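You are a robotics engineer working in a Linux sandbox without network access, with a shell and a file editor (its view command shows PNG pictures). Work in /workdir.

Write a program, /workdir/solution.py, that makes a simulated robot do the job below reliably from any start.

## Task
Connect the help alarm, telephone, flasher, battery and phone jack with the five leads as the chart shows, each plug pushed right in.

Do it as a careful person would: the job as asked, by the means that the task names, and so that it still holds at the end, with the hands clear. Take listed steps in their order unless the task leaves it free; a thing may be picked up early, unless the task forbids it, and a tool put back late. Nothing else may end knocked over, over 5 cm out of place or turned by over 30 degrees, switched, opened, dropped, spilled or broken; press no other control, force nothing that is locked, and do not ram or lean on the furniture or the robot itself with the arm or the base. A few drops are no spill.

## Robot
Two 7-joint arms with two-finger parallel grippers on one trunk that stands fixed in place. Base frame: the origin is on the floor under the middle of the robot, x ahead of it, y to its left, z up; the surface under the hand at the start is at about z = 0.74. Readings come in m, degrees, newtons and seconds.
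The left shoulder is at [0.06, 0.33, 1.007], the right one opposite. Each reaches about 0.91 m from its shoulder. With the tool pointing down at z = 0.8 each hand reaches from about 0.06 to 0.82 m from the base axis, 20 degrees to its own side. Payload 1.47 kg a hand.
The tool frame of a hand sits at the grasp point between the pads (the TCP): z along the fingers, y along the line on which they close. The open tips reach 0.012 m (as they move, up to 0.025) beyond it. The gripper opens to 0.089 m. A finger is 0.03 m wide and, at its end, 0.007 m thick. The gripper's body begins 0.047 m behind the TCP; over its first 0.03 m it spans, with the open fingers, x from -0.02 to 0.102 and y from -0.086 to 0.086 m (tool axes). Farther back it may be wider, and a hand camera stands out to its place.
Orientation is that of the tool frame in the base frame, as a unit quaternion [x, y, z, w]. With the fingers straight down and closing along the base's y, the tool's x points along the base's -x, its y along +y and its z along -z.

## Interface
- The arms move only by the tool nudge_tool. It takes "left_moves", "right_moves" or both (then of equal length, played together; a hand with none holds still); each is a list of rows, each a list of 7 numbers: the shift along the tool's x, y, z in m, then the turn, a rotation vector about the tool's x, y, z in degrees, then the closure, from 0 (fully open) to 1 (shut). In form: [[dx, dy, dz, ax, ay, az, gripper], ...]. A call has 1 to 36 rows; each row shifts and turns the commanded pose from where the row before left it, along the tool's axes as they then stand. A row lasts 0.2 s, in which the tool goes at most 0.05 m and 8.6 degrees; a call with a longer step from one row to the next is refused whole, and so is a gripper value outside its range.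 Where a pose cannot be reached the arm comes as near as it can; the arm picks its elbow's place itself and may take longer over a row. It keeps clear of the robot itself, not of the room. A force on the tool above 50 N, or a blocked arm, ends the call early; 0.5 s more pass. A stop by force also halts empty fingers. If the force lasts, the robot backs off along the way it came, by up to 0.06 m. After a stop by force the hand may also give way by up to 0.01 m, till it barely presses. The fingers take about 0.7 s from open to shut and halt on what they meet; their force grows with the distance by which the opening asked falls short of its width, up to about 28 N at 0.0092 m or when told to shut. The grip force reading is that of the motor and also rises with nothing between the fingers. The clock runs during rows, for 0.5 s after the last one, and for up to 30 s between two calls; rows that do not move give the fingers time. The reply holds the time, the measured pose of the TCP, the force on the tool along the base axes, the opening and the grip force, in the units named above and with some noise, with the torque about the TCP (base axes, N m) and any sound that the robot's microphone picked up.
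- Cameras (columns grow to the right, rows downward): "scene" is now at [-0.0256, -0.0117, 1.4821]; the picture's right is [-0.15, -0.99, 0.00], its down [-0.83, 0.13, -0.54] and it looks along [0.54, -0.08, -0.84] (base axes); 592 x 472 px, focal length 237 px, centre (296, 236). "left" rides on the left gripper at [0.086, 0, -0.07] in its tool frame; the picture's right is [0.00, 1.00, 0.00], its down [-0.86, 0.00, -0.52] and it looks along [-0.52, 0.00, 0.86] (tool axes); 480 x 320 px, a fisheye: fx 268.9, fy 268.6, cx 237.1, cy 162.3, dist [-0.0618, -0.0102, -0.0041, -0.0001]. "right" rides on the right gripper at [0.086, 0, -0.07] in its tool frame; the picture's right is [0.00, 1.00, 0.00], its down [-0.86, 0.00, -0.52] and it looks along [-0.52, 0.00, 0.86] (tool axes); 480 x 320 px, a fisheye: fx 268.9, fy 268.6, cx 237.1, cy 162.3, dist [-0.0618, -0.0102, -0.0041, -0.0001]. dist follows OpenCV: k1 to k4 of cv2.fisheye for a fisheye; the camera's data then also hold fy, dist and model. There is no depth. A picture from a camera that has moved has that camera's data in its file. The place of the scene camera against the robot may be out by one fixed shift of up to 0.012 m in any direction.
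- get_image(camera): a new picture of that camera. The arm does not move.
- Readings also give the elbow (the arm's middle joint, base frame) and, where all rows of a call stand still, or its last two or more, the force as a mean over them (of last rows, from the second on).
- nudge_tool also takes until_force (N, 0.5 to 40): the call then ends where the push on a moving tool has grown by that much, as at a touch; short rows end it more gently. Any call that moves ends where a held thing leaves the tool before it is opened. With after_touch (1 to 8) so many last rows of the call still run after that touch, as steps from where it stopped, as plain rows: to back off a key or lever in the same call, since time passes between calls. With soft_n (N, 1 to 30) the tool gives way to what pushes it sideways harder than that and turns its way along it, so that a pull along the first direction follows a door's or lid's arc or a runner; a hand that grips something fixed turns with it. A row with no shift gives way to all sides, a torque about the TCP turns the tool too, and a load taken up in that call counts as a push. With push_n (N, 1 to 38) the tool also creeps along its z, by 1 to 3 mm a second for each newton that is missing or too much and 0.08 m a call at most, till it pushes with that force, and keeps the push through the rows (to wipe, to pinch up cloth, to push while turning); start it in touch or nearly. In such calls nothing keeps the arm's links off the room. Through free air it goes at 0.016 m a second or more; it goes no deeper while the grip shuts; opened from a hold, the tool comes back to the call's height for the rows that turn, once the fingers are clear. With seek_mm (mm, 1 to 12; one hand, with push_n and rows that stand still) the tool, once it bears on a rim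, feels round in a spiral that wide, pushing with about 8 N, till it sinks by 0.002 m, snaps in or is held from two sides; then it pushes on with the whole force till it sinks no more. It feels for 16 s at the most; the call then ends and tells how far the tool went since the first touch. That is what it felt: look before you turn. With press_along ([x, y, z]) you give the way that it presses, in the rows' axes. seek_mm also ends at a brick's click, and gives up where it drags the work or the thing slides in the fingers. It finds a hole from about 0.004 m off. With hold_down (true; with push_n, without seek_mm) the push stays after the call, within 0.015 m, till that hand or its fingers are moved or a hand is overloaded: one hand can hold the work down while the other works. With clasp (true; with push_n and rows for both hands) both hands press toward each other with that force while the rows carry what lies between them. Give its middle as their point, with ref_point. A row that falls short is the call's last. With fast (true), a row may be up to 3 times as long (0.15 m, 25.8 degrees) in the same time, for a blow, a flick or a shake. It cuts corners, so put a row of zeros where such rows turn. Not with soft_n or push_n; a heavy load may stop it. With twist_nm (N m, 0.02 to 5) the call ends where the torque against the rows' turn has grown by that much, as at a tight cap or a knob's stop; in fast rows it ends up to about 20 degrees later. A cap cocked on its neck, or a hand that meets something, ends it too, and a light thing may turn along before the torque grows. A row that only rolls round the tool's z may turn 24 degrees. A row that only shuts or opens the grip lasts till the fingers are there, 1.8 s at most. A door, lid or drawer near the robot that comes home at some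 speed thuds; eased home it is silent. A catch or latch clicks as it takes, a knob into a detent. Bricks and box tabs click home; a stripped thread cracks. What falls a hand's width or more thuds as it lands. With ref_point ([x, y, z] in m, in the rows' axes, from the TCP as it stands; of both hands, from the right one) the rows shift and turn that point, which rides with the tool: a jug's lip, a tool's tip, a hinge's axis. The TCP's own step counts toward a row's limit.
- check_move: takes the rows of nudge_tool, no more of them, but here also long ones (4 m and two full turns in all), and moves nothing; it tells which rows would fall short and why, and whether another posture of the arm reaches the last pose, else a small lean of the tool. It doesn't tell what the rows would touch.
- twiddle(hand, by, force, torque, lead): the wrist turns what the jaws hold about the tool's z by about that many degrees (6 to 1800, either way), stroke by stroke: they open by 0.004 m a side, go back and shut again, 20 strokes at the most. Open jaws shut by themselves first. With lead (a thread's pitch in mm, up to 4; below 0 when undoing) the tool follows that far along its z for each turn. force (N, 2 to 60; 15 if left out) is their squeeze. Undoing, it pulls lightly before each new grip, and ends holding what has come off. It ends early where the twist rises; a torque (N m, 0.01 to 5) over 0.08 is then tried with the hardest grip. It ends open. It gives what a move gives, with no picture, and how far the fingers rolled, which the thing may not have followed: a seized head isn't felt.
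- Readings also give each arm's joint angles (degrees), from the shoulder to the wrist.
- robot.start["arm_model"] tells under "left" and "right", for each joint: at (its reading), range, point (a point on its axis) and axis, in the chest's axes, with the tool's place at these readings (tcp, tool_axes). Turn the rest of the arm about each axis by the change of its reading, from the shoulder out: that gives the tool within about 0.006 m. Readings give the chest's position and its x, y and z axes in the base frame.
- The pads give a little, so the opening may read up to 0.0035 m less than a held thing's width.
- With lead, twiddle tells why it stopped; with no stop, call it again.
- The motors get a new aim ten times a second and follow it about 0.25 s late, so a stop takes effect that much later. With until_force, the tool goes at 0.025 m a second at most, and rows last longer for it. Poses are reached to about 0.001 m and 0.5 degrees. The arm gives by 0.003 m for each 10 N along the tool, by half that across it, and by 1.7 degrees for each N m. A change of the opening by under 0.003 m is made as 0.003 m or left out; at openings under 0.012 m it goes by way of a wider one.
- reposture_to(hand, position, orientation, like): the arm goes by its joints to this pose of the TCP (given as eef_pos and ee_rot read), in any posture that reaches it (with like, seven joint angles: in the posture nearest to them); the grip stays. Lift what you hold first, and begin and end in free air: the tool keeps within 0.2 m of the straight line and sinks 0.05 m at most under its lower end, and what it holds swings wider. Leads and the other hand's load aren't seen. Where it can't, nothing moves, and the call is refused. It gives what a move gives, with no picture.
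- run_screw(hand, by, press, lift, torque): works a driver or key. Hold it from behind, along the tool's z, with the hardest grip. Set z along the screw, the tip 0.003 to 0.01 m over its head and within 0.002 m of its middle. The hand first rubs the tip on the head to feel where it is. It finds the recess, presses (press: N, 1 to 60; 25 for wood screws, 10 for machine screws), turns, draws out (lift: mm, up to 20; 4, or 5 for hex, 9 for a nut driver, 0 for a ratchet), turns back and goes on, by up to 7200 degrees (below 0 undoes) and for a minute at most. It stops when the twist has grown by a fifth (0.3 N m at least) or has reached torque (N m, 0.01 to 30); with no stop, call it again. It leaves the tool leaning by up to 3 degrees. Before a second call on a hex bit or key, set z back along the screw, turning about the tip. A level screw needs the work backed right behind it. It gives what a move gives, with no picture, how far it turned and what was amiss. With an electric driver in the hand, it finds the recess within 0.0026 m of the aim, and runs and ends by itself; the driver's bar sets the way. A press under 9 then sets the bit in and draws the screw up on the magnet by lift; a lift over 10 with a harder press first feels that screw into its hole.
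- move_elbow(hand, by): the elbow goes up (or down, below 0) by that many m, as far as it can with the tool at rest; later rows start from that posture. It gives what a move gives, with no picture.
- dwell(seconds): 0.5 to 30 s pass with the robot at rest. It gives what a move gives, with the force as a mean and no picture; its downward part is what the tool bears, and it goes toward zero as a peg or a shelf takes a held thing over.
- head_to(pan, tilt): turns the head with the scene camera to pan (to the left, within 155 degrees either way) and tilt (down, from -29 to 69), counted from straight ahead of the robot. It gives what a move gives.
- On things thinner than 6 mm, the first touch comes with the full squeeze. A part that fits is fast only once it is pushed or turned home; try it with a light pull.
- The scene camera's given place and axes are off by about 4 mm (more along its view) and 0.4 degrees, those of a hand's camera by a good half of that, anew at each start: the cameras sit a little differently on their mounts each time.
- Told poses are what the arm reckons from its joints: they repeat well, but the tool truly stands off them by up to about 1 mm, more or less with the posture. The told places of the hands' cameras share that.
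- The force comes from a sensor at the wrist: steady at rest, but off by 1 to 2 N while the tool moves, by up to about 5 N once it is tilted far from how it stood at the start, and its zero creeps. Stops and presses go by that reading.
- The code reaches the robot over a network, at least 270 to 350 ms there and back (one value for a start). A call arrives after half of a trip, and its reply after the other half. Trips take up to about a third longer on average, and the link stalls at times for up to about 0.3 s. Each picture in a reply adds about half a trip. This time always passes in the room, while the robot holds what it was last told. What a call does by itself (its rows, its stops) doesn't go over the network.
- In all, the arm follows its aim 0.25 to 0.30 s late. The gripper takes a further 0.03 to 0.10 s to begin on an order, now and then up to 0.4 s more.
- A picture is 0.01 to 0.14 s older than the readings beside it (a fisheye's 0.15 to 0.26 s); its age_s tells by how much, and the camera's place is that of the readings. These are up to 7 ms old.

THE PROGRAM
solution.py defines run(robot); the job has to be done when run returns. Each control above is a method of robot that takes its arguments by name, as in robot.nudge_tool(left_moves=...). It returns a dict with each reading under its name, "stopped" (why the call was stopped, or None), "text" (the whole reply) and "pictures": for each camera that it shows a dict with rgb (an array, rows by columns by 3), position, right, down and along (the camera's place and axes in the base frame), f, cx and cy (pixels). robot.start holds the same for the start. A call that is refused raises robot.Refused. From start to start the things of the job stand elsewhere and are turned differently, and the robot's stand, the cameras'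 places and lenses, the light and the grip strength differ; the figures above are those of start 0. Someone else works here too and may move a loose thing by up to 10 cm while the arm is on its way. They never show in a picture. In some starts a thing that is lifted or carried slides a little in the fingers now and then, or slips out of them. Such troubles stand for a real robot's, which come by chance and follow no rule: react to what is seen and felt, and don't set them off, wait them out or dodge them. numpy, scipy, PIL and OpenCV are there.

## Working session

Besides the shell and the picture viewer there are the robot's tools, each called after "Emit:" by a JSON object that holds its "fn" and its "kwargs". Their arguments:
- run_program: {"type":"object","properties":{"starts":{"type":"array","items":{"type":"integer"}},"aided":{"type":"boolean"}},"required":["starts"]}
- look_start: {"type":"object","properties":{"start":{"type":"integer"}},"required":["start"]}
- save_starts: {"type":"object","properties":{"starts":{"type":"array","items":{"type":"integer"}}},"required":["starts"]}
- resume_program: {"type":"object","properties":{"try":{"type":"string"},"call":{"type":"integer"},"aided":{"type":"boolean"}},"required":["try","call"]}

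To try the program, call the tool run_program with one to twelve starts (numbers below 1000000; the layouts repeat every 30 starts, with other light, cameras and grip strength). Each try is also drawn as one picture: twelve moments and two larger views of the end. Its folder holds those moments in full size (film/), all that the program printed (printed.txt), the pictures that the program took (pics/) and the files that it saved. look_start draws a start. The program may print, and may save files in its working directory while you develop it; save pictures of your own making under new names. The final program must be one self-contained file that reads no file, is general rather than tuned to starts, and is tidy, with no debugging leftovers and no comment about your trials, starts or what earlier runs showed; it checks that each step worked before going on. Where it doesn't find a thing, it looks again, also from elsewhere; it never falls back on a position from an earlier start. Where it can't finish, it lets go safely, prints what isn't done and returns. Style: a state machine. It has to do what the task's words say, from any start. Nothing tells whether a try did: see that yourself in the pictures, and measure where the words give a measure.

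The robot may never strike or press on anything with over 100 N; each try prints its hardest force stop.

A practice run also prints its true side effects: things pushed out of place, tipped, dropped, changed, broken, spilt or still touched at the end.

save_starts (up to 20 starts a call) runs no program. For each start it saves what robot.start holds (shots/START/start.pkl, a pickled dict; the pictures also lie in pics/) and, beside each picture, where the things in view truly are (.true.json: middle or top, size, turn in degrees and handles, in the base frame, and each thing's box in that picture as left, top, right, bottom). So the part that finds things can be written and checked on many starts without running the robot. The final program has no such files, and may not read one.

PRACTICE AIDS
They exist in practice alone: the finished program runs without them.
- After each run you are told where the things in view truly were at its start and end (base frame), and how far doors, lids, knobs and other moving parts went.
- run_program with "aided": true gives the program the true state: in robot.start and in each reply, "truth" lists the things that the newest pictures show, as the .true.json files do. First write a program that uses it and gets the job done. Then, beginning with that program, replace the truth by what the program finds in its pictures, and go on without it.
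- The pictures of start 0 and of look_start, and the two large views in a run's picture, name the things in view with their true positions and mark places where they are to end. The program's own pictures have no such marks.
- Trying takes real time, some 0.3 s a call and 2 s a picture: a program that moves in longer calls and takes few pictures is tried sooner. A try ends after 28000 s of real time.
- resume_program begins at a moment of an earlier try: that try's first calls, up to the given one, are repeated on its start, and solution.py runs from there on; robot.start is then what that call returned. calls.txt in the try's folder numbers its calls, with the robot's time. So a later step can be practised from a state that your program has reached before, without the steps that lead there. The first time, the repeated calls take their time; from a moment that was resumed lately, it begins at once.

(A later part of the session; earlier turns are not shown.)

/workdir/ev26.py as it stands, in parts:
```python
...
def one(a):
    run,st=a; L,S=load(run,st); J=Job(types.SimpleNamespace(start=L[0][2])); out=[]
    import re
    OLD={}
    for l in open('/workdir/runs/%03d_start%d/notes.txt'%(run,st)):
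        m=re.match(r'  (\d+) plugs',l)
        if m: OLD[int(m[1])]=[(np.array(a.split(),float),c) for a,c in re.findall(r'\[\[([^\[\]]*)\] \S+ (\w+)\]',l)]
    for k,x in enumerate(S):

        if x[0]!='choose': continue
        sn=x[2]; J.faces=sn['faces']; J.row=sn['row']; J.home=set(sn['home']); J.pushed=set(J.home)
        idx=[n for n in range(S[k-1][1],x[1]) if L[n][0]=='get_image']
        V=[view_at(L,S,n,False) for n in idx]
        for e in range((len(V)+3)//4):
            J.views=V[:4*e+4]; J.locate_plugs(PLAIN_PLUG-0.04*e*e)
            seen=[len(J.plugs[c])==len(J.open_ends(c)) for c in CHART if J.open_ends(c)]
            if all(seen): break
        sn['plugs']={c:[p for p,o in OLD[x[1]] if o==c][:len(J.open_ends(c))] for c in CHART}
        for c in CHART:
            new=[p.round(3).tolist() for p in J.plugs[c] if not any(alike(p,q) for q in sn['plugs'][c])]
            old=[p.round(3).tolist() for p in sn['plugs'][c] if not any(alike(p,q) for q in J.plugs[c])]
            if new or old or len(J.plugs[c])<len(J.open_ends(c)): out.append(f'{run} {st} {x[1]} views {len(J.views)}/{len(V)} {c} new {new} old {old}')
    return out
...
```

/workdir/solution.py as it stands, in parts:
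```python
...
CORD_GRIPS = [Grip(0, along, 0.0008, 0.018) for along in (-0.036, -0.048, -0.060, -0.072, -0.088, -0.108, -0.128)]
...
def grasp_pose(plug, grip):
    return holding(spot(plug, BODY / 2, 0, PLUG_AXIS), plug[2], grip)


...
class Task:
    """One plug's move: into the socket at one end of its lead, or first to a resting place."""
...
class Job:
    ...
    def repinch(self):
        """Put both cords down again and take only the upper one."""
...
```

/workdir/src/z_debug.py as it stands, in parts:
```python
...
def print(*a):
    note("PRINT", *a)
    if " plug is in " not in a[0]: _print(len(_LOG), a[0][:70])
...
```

```bash
cd /workdir; grep -c -E "^REPINCH" runs/037_start*/notes.txt | tr '\n' ' ' | sed 's/runs\/037_start//g; s/\/notes.txt//g'; echo; grep -c -E "^BACK_OFF" runs/037_start*/notes.txt | tr '\n' ' ' | sed 's/runs\/037_start//g; s/\/notes.txt//g'; echo; python3 - <<'E'
import solution as s, numpy as np
from unittest.mock import MagicMock
J=s.Job.__new__(s.Job); arm=MagicMock()
p=np.array([.6,0,10.]); J.task=s.Task('black',('battery','5 V'),p,p,p,p,s.CORD_GRIPS[2],arm,None,[],0)
print(J.repinch(), [(c[0], c[1][0].position[2].round(4) if hasattr(c[1][0],'position') else c[1][0]) for c in arm.method_calls], s.grasp_pose(p,s.CORD_GRIPS[2]).position[2])
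print([n for n in s.State if not hasattr(s.Job,n.name.lower())])
E
cp solution.py bak/final_038.py
```

```text
240:0 244:0 245:0 247:0 250:0 254:0 256:0 260:0 261:0 264:0 268:0 269:0 
240:0 244:0 245:0 247:0 250:0 254:0 256:1 260:0 261:0 264:0 268:0 269:0 
State.PICK [('move', np.float64(0.7668)), ('set_fingers', 0.012), ('go', np.float64(0.7694))] 0.7657999999999999
[]
```

Emit:
{"fn": "run_program", "kwargs": {"starts": [271,272,273,276,278,279,281,282,289,293,296,297]}}

```text
start 271: the program ran to its end; ended at 1303 s after 562 calls; force stops 0; side effects: none; picture: runs/038_start271/film.png
truly, at the start (base frame, m): grey lead middle [0.355, 0.109, 0.743]; grey plug middle [0.462, 0.187, 0.746], turned -76.0 degrees; grey plug middle [0.486, 0.09, 0.746], turned -76.0 degrees; blue lead middle [0.255, 0.284, 0.742]; blue plug middle [0.37, 0.348, 0.746], turned -83.0 degrees; blue plug middle [0.382, 0.249, 0.746], turned -83.0 degrees; yellow lead middle [0.377, -0.396, 0.743]; yellow plug middle [0.468, -0.3, 0.746], turned -66.0 degrees; yellow plug middle [0.509, -0.391, 0.746], turned -66.0 degrees; red lead middle [0.371, -0.042, 0.743]; red plug middle [0.47, 0.043, 0.746], turned -72.0 degrees; red plug middle [0.501, -0.052, 0.746], turned -72.0 degrees; black lead middle [0.39, -0.217, 0.743]; black plug middle [0.502, -0.15, 0.746], turned -82.0 degrees; black plug middle [0.517, -0.249, 0.746], turned -82.0 degrees; backup power pack middle [0.663, -0.16, 0.784], turned -78.0 degrees
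truly, at the end (base frame, m): grey lead middle [0.412, 0.232, 0.758]; grey plug middle [0.493, 0.385, 0.776], turned -81.0 degrees; grey plug middle [0.531, 0.1, 0.776], turned -86.0 degrees; blue lead middle [0.409, 0.112, 0.756]; blue plug middle [0.513, 0.218, 0.776], turned -77.0 degrees; blue plug middle [0.536, 0.048, 0.776], turned -85.0 degrees; yellow lead middle [0.472, -0.168, 0.761]; yellow plug middle [0.541, -0.004, 0.776], turned -84.0 degrees; yellow plug middle [0.597, -0.299, 0.776], turned -82.0 degrees; red lead middle [0.438, -0.125, 0.756]; red plug middle [0.544, -0.056, 0.776], turned -84.0 degrees; red plug middle [0.566, -0.152, 0.776], turned -79.0 degrees; black lead middle [0.475, -0.305, 0.756]; black plug middle [0.577, -0.207, 0.776], turned -78.0 degrees; black plug middle [0.603, -0.355, 0.776], turned -82.0 degrees; big button telephone middle [0.597, 0.238, 0.795], turned -77.0 degrees
the grey plug is in LINE of the help alarm
HOVER: reposture_to was refused: it found no way there; nothing moved
the yellow plug is in BELL of the flasher
PICK: the fingers do not hold the black plug alone (0.0164 m)
PICK: the fingers do not hold the black plug alone (0.0164 m)
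the black plug is in POWER of the flasher
the yellow plug is in BELL of the help alarm
the black plug is in 5 V of the battery
the red plug is in 12 V of the battery
the red plug is in POWER of the help alarm
the blue plug is in PHONE of the help alarm
CARRY: the left hand did not get where it was sent (stopped in row 5 (left hand): the arm was blocked (forearm on something outside); the commanded pose is now the measured one)
the grey plug is in LINE of the phone jack
the blue plug is in LINE of the telephone

start 272: the program ran to its end; ended at 1014 s after 441 calls; force stops 0; side effects: none; picture: runs/038_start272/film.png
truly, at the start (base frame, m): grey lead middle [0.311, 0.195, 0.744]; grey plug middle [0.402, 0.286, 0.746], turned -65.0 degrees; grey plug middle [0.446, 0.197, 0.746], turned -68.0 degrees; blue lead middle [0.255, 0.454, 0.743]; blue plug middle [0.387, 0.459, 0.746], turned -110.0 degrees; blue plug middle [0.352, 0.365, 0.746], turned -110.0 degrees; yellow lead middle [0.266, -0.247, 0.742]; yellow plug middle [0.362, -0.155, 0.746], turned -68.0 degrees; yellow plug middle [0.399, -0.247, 0.746], turned -68.0 degrees; red lead middle [0.298, 0.124, 0.743]; red plug middle [0.43, 0.128, 0.747], turned -108.0 degrees; red plug middle [0.393, 0.035, 0.746], turned -111.0 degrees; black lead middle [0.301, -0.06, 0.743]; black plug middle [0.422, -0.01, 0.746], turned -90.0 degrees; black plug middle [0.422, -0.11, 0.746], turned -90.0 degrees; big button telephone middle [0.553, 0.357, 0.795], turned -82.0 degrees
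truly, at the end (base frame, m): grey lead middle [0.423, 0.311, 0.771]; grey plug middle [0.477, 0.497, 0.776], turned -84.0 degrees; grey plug middle [0.498, 0.216, 0.776], turned -84.0 degrees; blue lead middle [0.368, 0.24, 0.757]; blue plug middle [0.467, 0.345, 0.776], turned -82.0 degrees; blue plug middle [0.501, 0.164, 0.776], turned -86.0 degrees; yellow lead middle [0.421, -0.047, 0.757]; yellow plug middle [0.506, 0.112, 0.776], turned -85.0 degrees; yellow plug middle [0.527, -0.193, 0.776], turned -87.0 degrees; red lead middle [0.434, 0.076, 0.759]; red plug middle [0.507, 0.061, 0.776], turned -88.0 degrees; red plug middle [0.517, -0.037, 0.776], turned -81.0 degrees; black lead middle [0.411, -0.178, 0.757]; black plug middle [0.527, -0.092, 0.776], turned -80.0 degrees; black plug middle [0.529, -0.249, 0.776], turned -86.0 degrees; big button telephone middle [0.553, 0.357, 0.795], turned -83.0 degrees
the grey plug is in LINE of the help alarm
the yellow plug is in BELL of the flasher
the black plug is in POWER of the flasher
the black plug is in 5 V of the battery
the red plug is in 12 V of the battery
the red plug is in POWER of the help alarm
the yellow plug is in BELL of the help alarm
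the blue plug is in PHONE of the help alarm
the blue plug is in LINE of the telephone
the grey plug is in LINE of the phone jack

start 273: the program ran to its end; ended at 947 s after 414 calls; force stops 0; side effects: none; picture: runs/038_start273/film.png
truly, at the start (base frame, m): grey lead middle [0.486, 0.185, 0.743]; grey plug middle [0.615, 0.213, 0.746], turned -100.0 degrees; grey plug middle [0.598, 0.114, 0.746], turned -100.0 degrees; blue lead middle [0.54, 0.335, 0.743]; blue plug middle [0.671, 0.358, 0.746], turned -102.0 degrees; blue plug middle [0.65, 0.261, 0.746], turned -102.0 degrees; yellow lead middle [0.309, -0.196, 0.74]; yellow plug middle [0.441, -0.204, 0.746], turned -115.0 degrees; yellow plug middle [0.399, -0.293, 0.746], turned -115.0 degrees; red lead middle [0.492, 0.043, 0.743]; red plug middle [0.62, 0.068, 0.746], turned -102.0 degrees; red plug middle [0.6, -0.03, 0.746], turned -101.0 degrees; black lead middle [0.391, -0.037, 0.743]; black plug middle [0.522, -0.043, 0.746], turned -109.0 degrees; black plug middle [0.479, -0.132, 0.746], turned -116.0 degrees
truly, at the end (base frame, m): grey lead middle [0.609, 0.264, 0.759]; grey plug middle [0.74, 0.38, 0.776], turned -103.0 degrees; grey plug middle [0.677, 0.105, 0.776], turned -103.0 degrees; blue lead middle [0.579, 0.18, 0.756]; blue plug middle [0.714, 0.237, 0.776], turned -106.0 degrees; blue plug middle [0.666, 0.054, 0.776], turned -104.0 degrees; yellow lead middle [0.526, -0.125, 0.76]; yellow plug middle [0.655, 0.003, 0.776], turned -102.0 degrees; yellow plug middle [0.586, -0.295, 0.776], turned -103.0 degrees; red lead middle [0.518, -0.079, 0.754]; red plug middle [0.641, -0.047, 0.776], turned -103.0 degrees; red plug middle [0.63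, -0.142, 0.776], turned -99.0 degrees; black lead middle [0.483, -0.244, 0.757]; black plug middle [0.62, -0.197, 0.776], turned -99.0 degrees; black plug middle [0.572, -0.349, 0.776], turned -103.0 degrees; big button telephone middle [0.797, 0.213, 0.795], turned -106.0 degrees
the grey plug is in LINE of the help alarm
the yellow plug is in BELL of the flasher
the black plug is in POWER of the flasher
the black plug is in 5 V of the battery
the red plug is in 12 V of the battery
the red plug is in POWER of the help alarm
the yellow plug is in BELL of the help alarm
the blue plug is in PHONE of the help alarm
the blue plug is in LINE of the telephone
the grey plug is in LINE of the phone jack

start 276: the program ran to its end; ended at 1053 s after 472 calls; force stops 0; side effects: none; picture: runs/038_start276/film.png
truly, at the start (base frame, m): grey lead middle [0.317, 0.118, 0.743]; grey plug middle [0.449, 0.131, 0.746], turned -107.0 degrees; grey plug middle [0.42, 0.034, 0.747], turned -105.0 degrees; blue lead middle [0.341, 0.241, 0.743]; blue plug middle [0.467, 0.279, 0.746], turned -95.0 degrees; blue plug middle [0.458, 0.18, 0.746], turned -95.0 degrees; yellow lead middle [0.306, -0.353, 0.743]; yellow plug middle [0.401, -0.26, 0.746], turned -67.0 degrees; yellow plug middle [0.439, -0.352, 0.746], turned -67.0 degrees; red lead middle [0.39, 0.015, 0.743]; red plug middle [0.506, 0.075, 0.746], turned -85.0 degrees; red plug middle [0.515, -0.024, 0.746], turned -85.0 degrees; black lead middle [0.366, -0.19, 0.743]; black plug middle [0.464, -0.104, 0.746], turned -71.0 degrees; black plug middle [0.496, -0.198, 0.746], turned -71.0 degrees; backup power pack middle [0.661, -0.151, 0.784], turned -88.0 degrees
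truly, at the end (base frame, m): grey lead middle [0.477, 0.26, 0.758]; grey plug middle [0.574, 0.411, 0.776], turned -91.0 degrees; grey plug middle [0.58, 0.126, 0.776], turned -92.0 degrees; blue lead middle [0.473, 0.192, 0.759]; blue plug middle [0.579, 0.248, 0.776], turned -85.0 degrees; blue plug middle [0.579, 0.074, 0.776], turned -93.0 degrees; yellow lead middle [0.466, -0.126, 0.76]; yellow plug middle [0.578, 0.022, 0.776], turned -91.0 degrees; yellow plug middle [0.55, -0.28, 0.776], turned -92.0 degrees; red lead middle [0.452, -0.076, 0.754]; red plug middle [0.574, -0.03, 0.776], turned -91.0 degrees; red plug middle [0.566, -0.127, 0.776], turned -88.0 degrees; black lead middle [0.44, -0.249, 0.756]; black plug middle [0.569, -0.183, 0.776], turned -88.0 degrees; black plug middle [0.545, -0.336, 0.776], turned -92.0 degrees; big button telephone middle [0.665, 0.256, 0.795], turned -85.0 degrees
the blue plug is in LINE of the telephone
the yellow plug is in BELL of the flasher
the black plug is in POWER of the flasher
the black plug is in 5 V of the battery
the red plug is in 12 V of the battery
the red plug is in POWER of the help alarm
the blue plug is in PHONE of the help alarm
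the grey plug is in LINE of the phone jack
the grey plug is in LINE of the help alarm
the yellow plug is in BELL of the help alarm

start 278: the program ran to its end; ended at 1042 s after 464 calls; force stops 0; side effects: none; picture: runs/038_start278/film.png
truly, at the start (base frame, m): grey lead middle [0.365, 0.136, 0.743]; grey plug middle [0.473, 0.212, 0.746], turned -77.0 degrees; grey plug middle [0.496, 0.115, 0.746], turned -77.0 degrees; blue lead middle [0.291, 0.328, 0.743]; blue plug middle [0.422, 0.344, 0.746], turned -105.0 degrees; blue plug middle [0.396, 0.247, 0.746], turned -105.0 degrees; yellow lead middle [0.44, -0.256, 0.743]; yellow plug middle [0.572, -0.243, 0.746], turned -106.0 degrees; yellow plug middle [0.544, -0.339, 0.746], turned -106.0 degrees; red lead middle [0.425, -0.022, 0.743]; red plug middle [0.532, 0.052, 0.746], turned -78.0 degrees; red plug middle [0.553, -0.045, 0.746], turned -78.0 degrees; black lead middle [0.372, -0.178, 0.744]; black plug middle [0.481, -0.105, 0.746], turned -79.0 degrees; black plug middle [0.5, -0.204, 0.747], turned -80.0 degrees; big button telephone middle [0.643, 0.269, 0.795], turned -79.0 degrees
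truly, at the end (base frame, m): grey lead middle [0.439, 0.238, 0.757]; grey plug middle [0.513, 0.391, 0.776], turned -79.0 degrees; grey plug middle [0.568, 0.122, 0.776], turned -79.0 degrees; blue lead middle [0.454, 0.14, 0.756]; blue plug middle [0.559, 0.252, 0.776], turned -79.0 degrees; blue plug middle [0.578, 0.071, 0.776], turned -79.0 degrees; yellow lead middle [0.519, -0.158, 0.762]; yellow plug middle [0.589, 0.02, 0.776], turned -78.0 degrees; yellow plug middle [0.633, -0.29, 0.776], turned -81.0 degrees; red lead middle [0.483, -0.105, 0.757]; red plug middle [0.597, -0.031, 0.776], turned -78.0 degrees; red plug middle [0.603, -0.133, 0.776], turned -80.0 degrees; black lead middle [0.526, -0.236, 0.76]; black plug middle [0.613, -0.188, 0.776], turned -81.0 degrees; black plug middle [0.64, -0.346, 0.776], turned -81.0 degrees; backup power pack middle [0.7, -0.144, 0.784], turned -80.0 degrees
the grey plug is in LINE of the help alarm
the yellow plug is in BELL of the flasher
the black plug is in POWER of the flasher
the black plug is in 5 V of the battery
the yellow plug is in BELL of the help alarm
the red plug is in 12 V of the battery
the red plug is in POWER of the help alarm
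the blue plug is in PHONE of the help alarm
the grey plug is in LINE of the phone jack
LAND: something lies beside the blue plug
the blue plug is in LINE of the telephone

start 279: the program ran to its end; ended at 1215 s after 500 calls; force stops 0; side effects: none; picture: runs/038_start279/film.png
truly, at the start (base frame, m): grey lead middle [0.418, 0.135, 0.742]; grey plug middle [0.531, 0.133, 0.747], turned -120.0 degrees; grey plug middle [0.531, 0.049, 0.747], turned -115.0 degrees; blue lead middle [0.472, 0.369, 0.742]; blue plug middle [0.604, 0.377, 0.746], turned -109.0 degrees; blue plug middle [0.572, 0.282, 0.746], turned -109.0 degrees; yellow lead middle [0.379, -0.204, 0.742]; yellow plug middle [0.487, -0.134, 0.746], turned -82.0 degrees; yellow plug middle [0.511, -0.221, 0.746], turned -75.0 degrees; red lead middle [0.491, 0.129, 0.743]; red plug middle [0.608, 0.195, 0.746], turned -84.0 degrees; red plug middle [0.614, 0.09, 0.746], turned -84.0 degrees; black lead middle [0.488, -0.06, 0.743]; black plug middle [0.604, -0.001, 0.746], turned -85.0 degrees; black plug middle [0.612, -0.1, 0.746], turned -86.0 degrees; backup power pack middle [0.737, -0.19, 0.784], turned -107.0 degrees
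truly, at the end (base frame, m): grey lead middle [0.627, 0.247, 0.766]; grey plug middle [0.74, 0.39, 0.776], turned -98.0 degrees; grey plug middle [0.714, 0.109, 0.776], turned -99.0 degrees; blue lead middle [0.587, 0.16, 0.755]; blue plug middle [0.697, 0.25, 0.776], turned -94.0 degrees; blue plug middle [0.708, 0.057, 0.776], turned -98.0 degrees; yellow lead middle [0.566, -0.123, 0.755]; yellow plug middle [0.701, 0.005, 0.776], turned -97.0 degrees; yellow plug middle [0.618, -0.29, 0.776], turned -101.0 degrees; red lead middle [0.573, -0.032, 0.756]; red plug middle [0.692, -0.045, 0.776], turned -99.0 degrees; red plug middle [0.657, -0.136, 0.776], turned -108.0 degrees; black lead middle [0.51, -0.238, 0.756]; black plug middle [0.64, -0.189, 0.776], turned -107.0 degrees; black plug middle [0.606, -0.345, 0.776], turned -101.0 degrees; big button telephone middle [0.784, 0.243, 0.795], turned -94.0 degrees
the yellow plug is in BELL of the flasher
the black plug is in POWER of the flasher
the black plug is in 5 V of the battery
the yellow plug is in BELL of the help alarm
the grey plug is in LINE of the phone jack
the red plug is in 12 V of the battery
the red plug is in POWER of the help alarm
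the blue plug is in PHONE of the help alarm
LAND: the left hand did not get where it was sent (stopped in row 9 (left hand): the force on the tool changed by as much as was asked; the commanded pose now lies on the row's line, as far along as the tool got)
the grey plug is in LINE of the help alarm
CARRY: the left hand did not get where it was sent (stopped in row 11 (left hand): the force on the tool changed by as much as was asked; the commanded pose now lies on the row's line, as far along as the tool got)
the blue plug is in LINE of the telephone

start 281: the program ran to its end; ended at 1027 s after 461 calls; force stops 0; side effects: none; picture: runs/038_start281/film.png
truly, at the start (base frame, m): grey lead middle [0.375, 0.027, 0.743]; grey plug middle [0.449, 0.137, 0.746], turned -56.0 degrees; grey plug middle [0.504, 0.053, 0.746], turned -55.0 degrees; blue lead middle [0.351, 0.205, 0.743]; blue plug middle [0.431, 0.311, 0.746], turned -59.0 degrees; blue plug middle [0.482, 0.225, 0.746], turned -59.0 degrees; yellow lead middle [0.249, -0.324, 0.737]; yellow plug middle [0.342, -0.231, 0.746], turned -68.0 degrees; yellow plug middle [0.38, -0.323, 0.746], turned -69.0 degrees; red lead middle [0.323, -0.102, 0.743]; red plug middle [0.432, -0.021, 0.747], turned -73.0 degrees; red plug middle [0.448, -0.125, 0.746], turned -80.0 degrees; black lead middle [0.355, -0.325, 0.743]; black plug middle [0.416, -0.209, 0.746], turned -50.0 degrees; black plug middle [0.48, -0.286, 0.746], turned -50.0 degrees; backup power pack middle [0.645, -0.255, 0.784], turned -88.0 degrees
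truly, at the end (base frame, m): grey lead middle [0.444, 0.162, 0.758]; grey plug middle [0.546, 0.305, 0.776], turned -89.0 degrees; grey plug middle [0.544, 0.019, 0.776], turned -88.0 degrees; blue lead middle [0.428, 0.052, 0.755]; blue plug middle [0.543, 0.149, 0.776], turned -88.0 degrees; blue plug middle [0.546, -0.033, 0.776], turned -88.0 degrees; yellow lead middle [0.452, -0.239, 0.759]; yellow plug middle [0.55, -0.086, 0.776], turned -86.0 degrees; yellow plug middle [0.551, -0.387, 0.776], turned -90.0 degrees; red lead middle [0.432, -0.195, 0.756]; red plug middle [0.55, -0.137, 0.776], turned -87.0 degrees; red plug middle [0.551, -0.231, 0.776], turned -88.0 degrees; black lead middle [0.433, -0.363, 0.757]; black plug middle [0.553, -0.287, 0.776], turned -87.0 degrees; black plug middle [0.549, -0.443, 0.776], turned -90.0 degrees; big button telephone middle [0.629, 0.151, 0.795], turned -88.0 degrees
the yellow plug is in BELL of the flasher
the black plug is in POWER of the flasher
the black plug is in 5 V of the battery
the red plug is in 12 V of the battery
the yellow plug is in BELL of the help alarm
the red plug is in POWER of the help alarm
the grey plug is in LINE of the help alarm
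the blue plug is in PHONE of the help alarm
the grey plug is in LINE of the phone jack
the blue plug is in LINE of the telephone

start 282: the program ran to its end; ended at 1171 s after 490 calls; force stops 0; side effects: none; picture: runs/038_start282/film.png
truly, at the start (base frame, m): grey lead middle [0.502, 0.165, 0.744]; grey plug middle [0.633, 0.183, 0.746], turned -104.0 degrees; grey plug middle [0.608, 0.086, 0.746], turned -104.0 degrees; blue lead middle [0.533, 0.346, 0.743]; blue plug middle [0.66, 0.384, 0.746], turned -95.0 degrees; blue plug middle [0.651, 0.285, 0.746], turned -95.0 degrees; yellow lead middle [0.359, -0.214, 0.743]; yellow plug middle [0.486, -0.174, 0.747], turned -92.0 degrees; yellow plug middle [0.476, -0.272, 0.746], turned -95.0 degrees; red lead middle [0.505, 0.088, 0.743]; red plug middle [0.626, 0.136, 0.746], turned -91.0 degrees; red plug middle [0.625, 0.036, 0.746], turned -91.0 degrees; black lead middle [0.46, -0.178, 0.743]; black plug middle [0.564, -0.099, 0.746], turned -76.0 degrees; black plug middle [0.589, -0.196, 0.746], turned -76.0 degrees; backup power pack middle [0.731, -0.218, 0.784], turned -98.0 degrees
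truly, at the end (base frame, m): grey lead middle [0.66, 0.185, 0.77]; grey plug middle [0.768, 0.344, 0.776], turned -103.0 degrees; grey plug middle [0.7, 0.072, 0.776], turned -105.0 degrees; blue lead middle [0.588, 0.137, 0.757]; blue plug middle [0.718, 0.206, 0.776], turned -97.0 degrees; blue plug middle [0.686, 0.022, 0.776], turned -106.0 degrees; yellow lead middle [0.547, -0.161, 0.756]; yellow plug middle [0.672, -0.028, 0.776], turned -105.0 degrees; yellow plug middle [0.594, -0.325, 0.776], turned -105.0 degrees; red lead middle [0.596, -0.041, 0.76]; red plug middle [0.656, -0.077, 0.776], turned -107.0 degrees; red plug middle [0.643, -0.177, 0.776], turned -99.0 degrees; black lead middle [0.526, -0.234, 0.76]; black plug middle [0.635, -0.232, 0.776], turned -99.0 degrees; black plug middle [0.578, -0.378, 0.776], turned -106.0 degrees; big button telephone middle [0.804, 0.196, 0.795], turned -97.0 degrees
the yellow plug is in BELL of the flasher
the black plug is in POWER of the flasher
the black plug is in 5 V of the battery
the yellow plug is in BELL of the help alarm
the red plug is in 12 V of the battery
the red plug is in POWER of the help alarm
CARRY: the right hand did not get where it was sent (stopped in row 2 (right hand): the force on the tool changed by as much as was asked; the commanded pose now lies on the row's line, as far along as the tool got)
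the grey plug is in LINE of the help alarm
the blue plug is in PHONE of the help alarm
the blue plug is in LINE of the telephone
the grey plug is in LINE of the phone jack

start 289: the program ran to its end; ended at 1120 s after 478 calls; force stops 0; side effects: none; picture: runs/038_start289/film.png
truly, at the start (base frame, m): grey lead middle [0.534, 0.237, 0.743]; grey plug middle [0.665, 0.223, 0.746], turned -119.0 degrees; grey plug middle [0.617, 0.135, 0.746], turned -119.0 degrees; blue lead middle [0.557, 0.382, 0.743]; blue plug middle [0.682, 0.425, 0.746], turned -94.0 degrees; blue plug middle [0.676, 0.325, 0.746], turned -94.0 degrees; yellow lead middle [0.372, -0.097, 0.741]; yellow plug middle [0.501, -0.123, 0.746], turned -123.0 degrees; yellow plug middle [0.448, -0.206, 0.746], turned -123.0 degrees; red lead middle [0.499, 0.087, 0.743]; red plug middle [0.629, 0.078, 0.746], turned -116.0 degrees; red plug middle [0.585, -0.011, 0.746], turned -116.0 degrees; black lead middle [0.461, -0.109, 0.743]; black plug middle [0.591, -0.124, 0.746], turned -119.0 degrees; black plug middle [0.542, -0.211, 0.746], turned -119.0 degrees; backup power pack middle [0.712, -0.18, 0.784], turned -101.0 degrees
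truly, at the end (base frame, m): grey lead middle [0.622, 0.268, 0.756]; grey plug middle [0.76, 0.379, 0.776], turned -103.0 degrees; grey plug middle [0.681, 0.11, 0.776], turned -101.0 degrees; blue lead middle [0.588, 0.178, 0.756]; blue plug middle [0.728, 0.237, 0.776], turned -103.0 degrees; blue plug middle [0.672, 0.059, 0.776], turned -101.0 degrees; yellow lead middle [0.54, -0.128, 0.76]; yellow plug middle [0.663, 0.007, 0.776], turned -99.0 degrees; yellow plug middle [0.609, -0.297, 0.776], turned -103.0 degrees; red lead middle [0.522, -0.064, 0.756]; red plug middle [0.652, -0.044, 0.776], turned -100.0 degrees; red plug middle [0.626, -0.134, 0.776], turned -101.0 degrees; black lead middle [0.489, -0.25, 0.756]; black plug middle [0.615, -0.189, 0.776], turned -101.0 degrees; black plug middle [0.594, -0.351, 0.776], turned -103.0 degrees; backup power pack middle [0.712, -0.18, 0.784], turned -101.0 degrees
the yellow plug is in BELL of the flasher
the black plug is in POWER of the flasher
the yellow plug is in BELL of the help alarm
the black plug is in 5 V of the battery
the red plug is in 12 V of the battery
the red plug is in POWER of the help alarm
the grey plug is in LINE of the help alarm
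the blue plug is in PHONE of the help alarm
the blue plug is in LINE of the telephone
the grey plug is in LINE of the phone jack

start 293: the program ran to its end; ended at 983 s after 442 calls; force stops 0; side effects: none; picture: runs/038_start293/film.png
truly, at the start (base frame, m): grey lead middle [0.317, 0.114, 0.744]; grey plug middle [0.438, 0.17, 0.746], turned -87.0 degrees; grey plug middle [0.442, 0.07, 0.746], turned -88.0 degrees; blue lead middle [0.319, 0.289, 0.743]; blue plug middle [0.445, 0.33, 0.746], turned -94.0 degrees; blue plug middle [0.438, 0.23, 0.746], turned -94.0 degrees; yellow lead middle [0.344, -0.444, 0.743]; yellow plug middle [0.418, -0.334, 0.746], turned -56.0 degrees; yellow plug middle [0.474, -0.416, 0.746], turned -56.0 degrees; red lead middle [0.346, 0.036, 0.743]; red plug middle [0.456, 0.106, 0.746], turned -80.0 degrees; red plug middle [0.474, 0.008, 0.746], turned -80.0 degrees; black lead middle [0.268, -0.143, 0.743]; black plug middle [0.397, -0.125, 0.746], turned -104.0 degrees; black plug middle [0.372, -0.222, 0.746], turned -104.0 degrees; backup power pack middle [0.586, -0.233, 0.784], turned -87.0 degrees
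truly, at the end (base frame, m): grey lead middle [0.461, 0.152, 0.768]; grey plug middle [0.539, 0.329, 0.776], turned -94.0 degrees; grey plug middle [0.52, 0.048, 0.776], turned -93.0 degrees; blue lead middle [0.41, 0.095, 0.757]; blue plug middle [0.538, 0.171, 0.776], turned -91.0 degrees; blue plug middle [0.516, -0.004, 0.776], turned -94.0 degrees; yellow lead middle [0.409, -0.214, 0.757]; yellow plug middle [0.513, -0.056, 0.776], turned -93.0 degrees; yellow plug middle [0.493, -0.361, 0.776], turned -94.0 degrees; red lead middle [0.433, -0.083, 0.761]; red plug middle [0.508, -0.107, 0.776], turned -95.0 degrees; red plug middle [0.491, -0.209, 0.776], turned -89.0 degrees; black lead middle [0.397, -0.287, 0.759]; black plug middle [0.494, -0.265, 0.776], turned -88.0 degrees; black plug middle [0.487, -0.417, 0.776], turned -95.0 degrees; backup power pack middle [0.586, -0.233, 0.784], turned -87.0 degrees
the grey plug is in LINE of the help alarm
the yellow plug is in BELL of the flasher
the black plug is in POWER of the flasher
the black plug is in 5 V of the battery
the yellow plug is in BELL of the help alarm
the red plug is in 12 V of the battery
the red plug is in POWER of the help alarm
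the blue plug is in PHONE of the help alarm
the blue plug is in LINE of the telephone
the grey plug is in LINE of the phone jack

start 296: the program ran to its end; ended at 1077 s after 479 calls; force stops 0; side effects: none; picture: runs/038_start296/film.png
truly, at the start (base frame, m): grey lead middle [0.261, -0.023, 0.742]; grey plug middle [0.383, 0.026, 0.746], turned -90.0 degrees; grey plug middle [0.383, -0.074, 0.746], turned -90.0 degrees; blue lead middle [0.385, 0.097, 0.743]; blue plug middle [0.509, 0.142, 0.746], turned -92.0 degrees; blue plug middle [0.505, 0.042, 0.746], turned -92.0 degrees; yellow lead middle [0.312, -0.361, 0.744]; yellow plug middle [0.443, -0.372, 0.746], turned -114.0 degrees; yellow plug middle [0.4, -0.462, 0.746], turned -119.0 degrees; red lead middle [0.322, -0.117, 0.743]; red plug middle [0.418, -0.033, 0.746], turned -68.0 degrees; red plug middle [0.454, -0.125, 0.746], turned -68.0 degrees; black lead middle [0.254, -0.274, 0.743]; black plug middle [0.344, -0.179, 0.746], turned -65.0 degrees; black plug middle [0.384, -0.27, 0.747], turned -70.0 degrees; backup power pack middle [0.608, -0.285, 0.784], turned -92.0 degrees
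truly, at the end (base frame, m): grey lead middle [0.453, 0.141, 0.759]; grey plug middle [0.546, 0.282, 0.776], turned -94.0 degrees; grey plug middle [0.564, -0.001, 0.776], turned -93.0 degrees; blue lead middle [0.438, 0.043, 0.756]; blue plug middle [0.547, 0.132, 0.776], turned -96.0 degrees; blue plug middle [0.561, -0.053, 0.776], turned -94.0 degrees; yellow lead middle [0.435, -0.256, 0.761]; yellow plug middle [0.559, -0.106, 0.776], turned -92.0 degrees; yellow plug middle [0.496, -0.408, 0.776], turned -94.0 degrees; red lead middle [0.419, -0.214, 0.758]; red plug middle [0.555, -0.157, 0.776], turned -92.0 degrees; red plug middle [0.516, -0.254, 0.776], turned -92.0 degrees; black lead middle [0.403, -0.338, 0.76]; black plug middle [0.514, -0.309, 0.776], turned -93.0 degrees; black plug middle [0.489, -0.463, 0.776], turned -96.0 degrees; big button telephone middle [0.633, 0.123, 0.795], turned -96.0 degrees
the grey plug is in LINE of the phone jack
the blue plug is in LINE of the telephone
the yellow plug is in BELL of the flasher
the black plug is in POWER of the flasher
the red plug is in 12 V of the battery
the yellow plug is in BELL of the help alarm
the black plug is in 5 V of the battery
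the blue plug is in PHONE of the help alarm
LAND: the left hand did not get where it was sent (stopped in row 10 (left hand): the force on the tool changed by as much as was asked; the commanded pose now lies on the row's line, as far along as the tool got)
the red plug is in POWER of the help alarm
the grey plug is in LINE of the help alarm

start 297: the program ran to its end; ended at 2666 s after 1068 calls; force stops 0; side effects: none; picture: runs/038_start297/film.png
truly, at the start (base frame, m): grey lead middle [0.375, 0.29, 0.744]; grey plug middle [0.468, 0.374, 0.746], turned -68.0 degrees; grey plug middle [0.514, 0.286, 0.746], turned -75.0 degrees; blue lead middle [0.262, 0.514, 0.743]; blue plug middle [0.395, 0.512, 0.746], turned -113.0 degrees; blue plug middle [0.355, 0.42, 0.746], turned -113.0 degrees; yellow lead middle [0.349, -0.138, 0.741]; yellow plug middle [0.419, -0.026, 0.746], turned -54.0 degrees; yellow plug middle [0.477, -0.106, 0.746], turned -54.0 degrees; red lead middle [0.365, 0.212, 0.743]; red plug middle [0.442, 0.316, 0.746], turned -59.0 degrees; red plug middle [0.495, 0.231, 0.747], turned -59.0 degrees; black lead middle [0.393, 0.156, 0.744]; black plug middle [0.524, 0.167, 0.746], turned -107.0 degrees; black plug middle [0.492, 0.073, 0.746], turned -107.0 degrees; big button telephone middle [0.589, 0.44, 0.795], turned -77.0 degrees
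truly, at the end (base frame, m): grey lead middle [0.433, 0.295, 0.755]; grey plug middle [0.451, 0.474, 0.747], turned -33.0 degrees; grey plug middle [0.556, 0.283, 0.776], turned -71.0 degrees; blue lead middle [0.43, 0.291, 0.755]; blue plug middle [0.505, 0.421, 0.776], turned -77.0 degrees; blue plug middle [0.571, 0.234, 0.776], turned -73.0 degrees; yellow lead middle [0.509, 0.016, 0.758]; yellow plug middle [0.588, 0.185, 0.776], turned -72.0 degrees; yellow plug middle [0.624, -0.112, 0.776], turned -78.0 degrees; red lead middle [0.495, 0.125, 0.758]; red plug middle [0.601, 0.135, 0.776], turned -74.0 degrees; red plug middle [0.597, 0.041, 0.776], turned -84.0 degrees; black lead middle [0.503, -0.106, 0.756]; black plug middle [0.604, -0.015, 0.776], turned -83.0 degrees; black plug middle [0.634, -0.168, 0.776], turned -78.0 degrees; big button telephone middle [0.589, 0.44, 0.795], turned -77.0 degrees
the yellow plug is in BELL of the flasher
the black plug is in POWER of the flasher
the grey plug is in LINE of the help alarm
PICK: the red plug is not between the fingers
PICK: the fingers do not hold the red plug alone (0.0056 m)
PICK: the black plug does not lie right in the fingers
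PICK: the black plug does not lie right in the fingers
HOVER: reposture_to was refused: it found no way there; nothing moved
LAND: something lies beside the red plug
PICK: the red plug does not lie right in the fingers
the red plug is in 12 V of the battery
BACK_OFF: the black plug did not find its socket
the black plug is in 5 V of the battery
the red plug is in POWER of the help alarm
the yellow plug is in BELL of the help alarm
ALIGN: LINE of the phone jack is no longer where it was seen
ALIGN: LINE of the phone jack is no longer where it was seen
ALIGN: LINE of the phone jack is no longer where it was seen
ALIGN: LINE of the phone jack is no longer where it was seen
ALIGN: LINE of the phone jack is no longer where it was seen
ALIGN: LINE of the phone jack is no longer where it was seen
the blue plug is in PHONE of the help alarm
the blue plug is in LINE of the telephone
ALIGN: LINE of the phone jack is no longer where it was seen
ALIGN: LINE of the phone jack is no longer where it was seen
ALIGN: LINE of the phone jack is no longer where it was seen
ALIGN: LINE of the phone jack is no longer where it was seen
ALIGN: LINE of the phone jack is no longer where it was seen
ALIGN: LINE of the phone jack is no longer where it was seen
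ALIGN: LINE of the phone jack is no longer where it was seen
ALIGN: LINE of the phone jack is no longer where it was seen
ALIGN: LINE of the phone jack is no longer where it was seen
ALIGN: LINE of the phone jack is no longer where it was seen
ALIGN: LINE of the phone jack is no longer where it was seen
ALIGN: LINE of the phone jack is no longer where it was seen
ALIGN: LINE of the phone jack is no longer where it was seen
ALIGN: LINE of the phone jack is no longer where it was seen
not done: the grey lead is not in LINE of the phone jack
```

```bash
cd /workdir; ls runs | tail -15; cat runs/038_start297/printed.txt | head -40; ls runs/038_start297/pics | wc -l; ls runs/038_start297/pics | head -40; wc -l src/*
```

```text
037_start264
037_start268
037_start269
038_start271
038_start272
038_start273
038_start276
038_start278
038_start279
038_start281
038_start282
038_start289
038_start293
038_start296
038_start297
the yellow plug is in BELL of the flasher
the black plug is in POWER of the flasher
the grey plug is in LINE of the help alarm
PICK: the red plug is not between the fingers
PICK: the fingers do not hold the red plug alone (0.0056 m)
PICK: the black plug does not lie right in the fingers
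PICK: the black plug does not lie right in the fingers
HOVER: reposture_to was refused: it found no way there; nothing moved
LAND: something lies beside the red plug
PICK: the red plug does not lie right in the fingers
the red plug is in 12 V of the battery
BACK_OFF: the black plug did not find its socket
the black plug is in 5 V of the battery
the red plug is in POWER of the help alarm
the yellow plug is in BELL of the help alarm
ALIGN: LINE of the phone jack is no longer where it was seen
ALIGN: LINE of the phone jack is no longer where it was seen
ALIGN: LINE of the phone jack is no longer where it was seen
ALIGN: LINE of the phone jack is no longer where it was seen
ALIGN: LINE of the phone jack is no longer where it was seen
ALIGN: LINE of the phone jack is no longer where it was seen
the blue plug is in PHONE of the help alarm
the blue plug is in LINE of the telephone
ALIGN: LINE of the phone jack is no longer where it was seen
ALIGN: LINE of the phone jack is no longer where it was seen
ALIGN: LINE of the phone jack is no longer where it was seen
ALIGN: LINE of the phone jack is no longer where it was seen
ALIGN: LINE of the phone jack is no longer where it was seen
ALIGN: LINE of the phone jack is no longer where it was seen
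ALIGN: LINE of the phone jack is no longer where it was seen
ALIGN: LINE of the phone jack is no longer where it was seen
ALIGN: LINE of the phone jack is no longer where it was seen
ALIGN: LINE of the phone jack is no longer where it was seen
ALIGN: LINE of the phone jack is no longer where it was seen
ALIGN: LINE of the phone jack is no longer where it was seen
ALIGN: LINE of the phone jack is no longer where it was seen
ALIGN: LINE of the phone jack is no longer where it was seen
not done: the grey lead is not in LINE of the phone jack
560
000_left.json
000_left.png
000_right.json
000_right.png
000_scene.json
000_scene.png
005_right.json
005_right.png
006_left.json
006_left.png
009_right.json
009_right.png
010_left.json
010_left.png
015_left.json
015_left.png
016_right.json
016_right.png
019_left.json
019_left.png
020_right.json
020_right.png
026_right.json
026_right.png
030_right.json
030_right.png
035_right.json
035_right.png
057_right.json
057_right.png
058_left.json
058_left.png
060_right.json
060_right.png
061_left.json
061_left.png
066_right.json
066_right.png
070_right.json
070_right.png
   160 src/a_head.py
   488 src/b_vision.py
   339 src/c_arm.py
   175 src/d_geo.py
   843 src/e_job.py
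    56 src/z_debug.py
  2061 total
```

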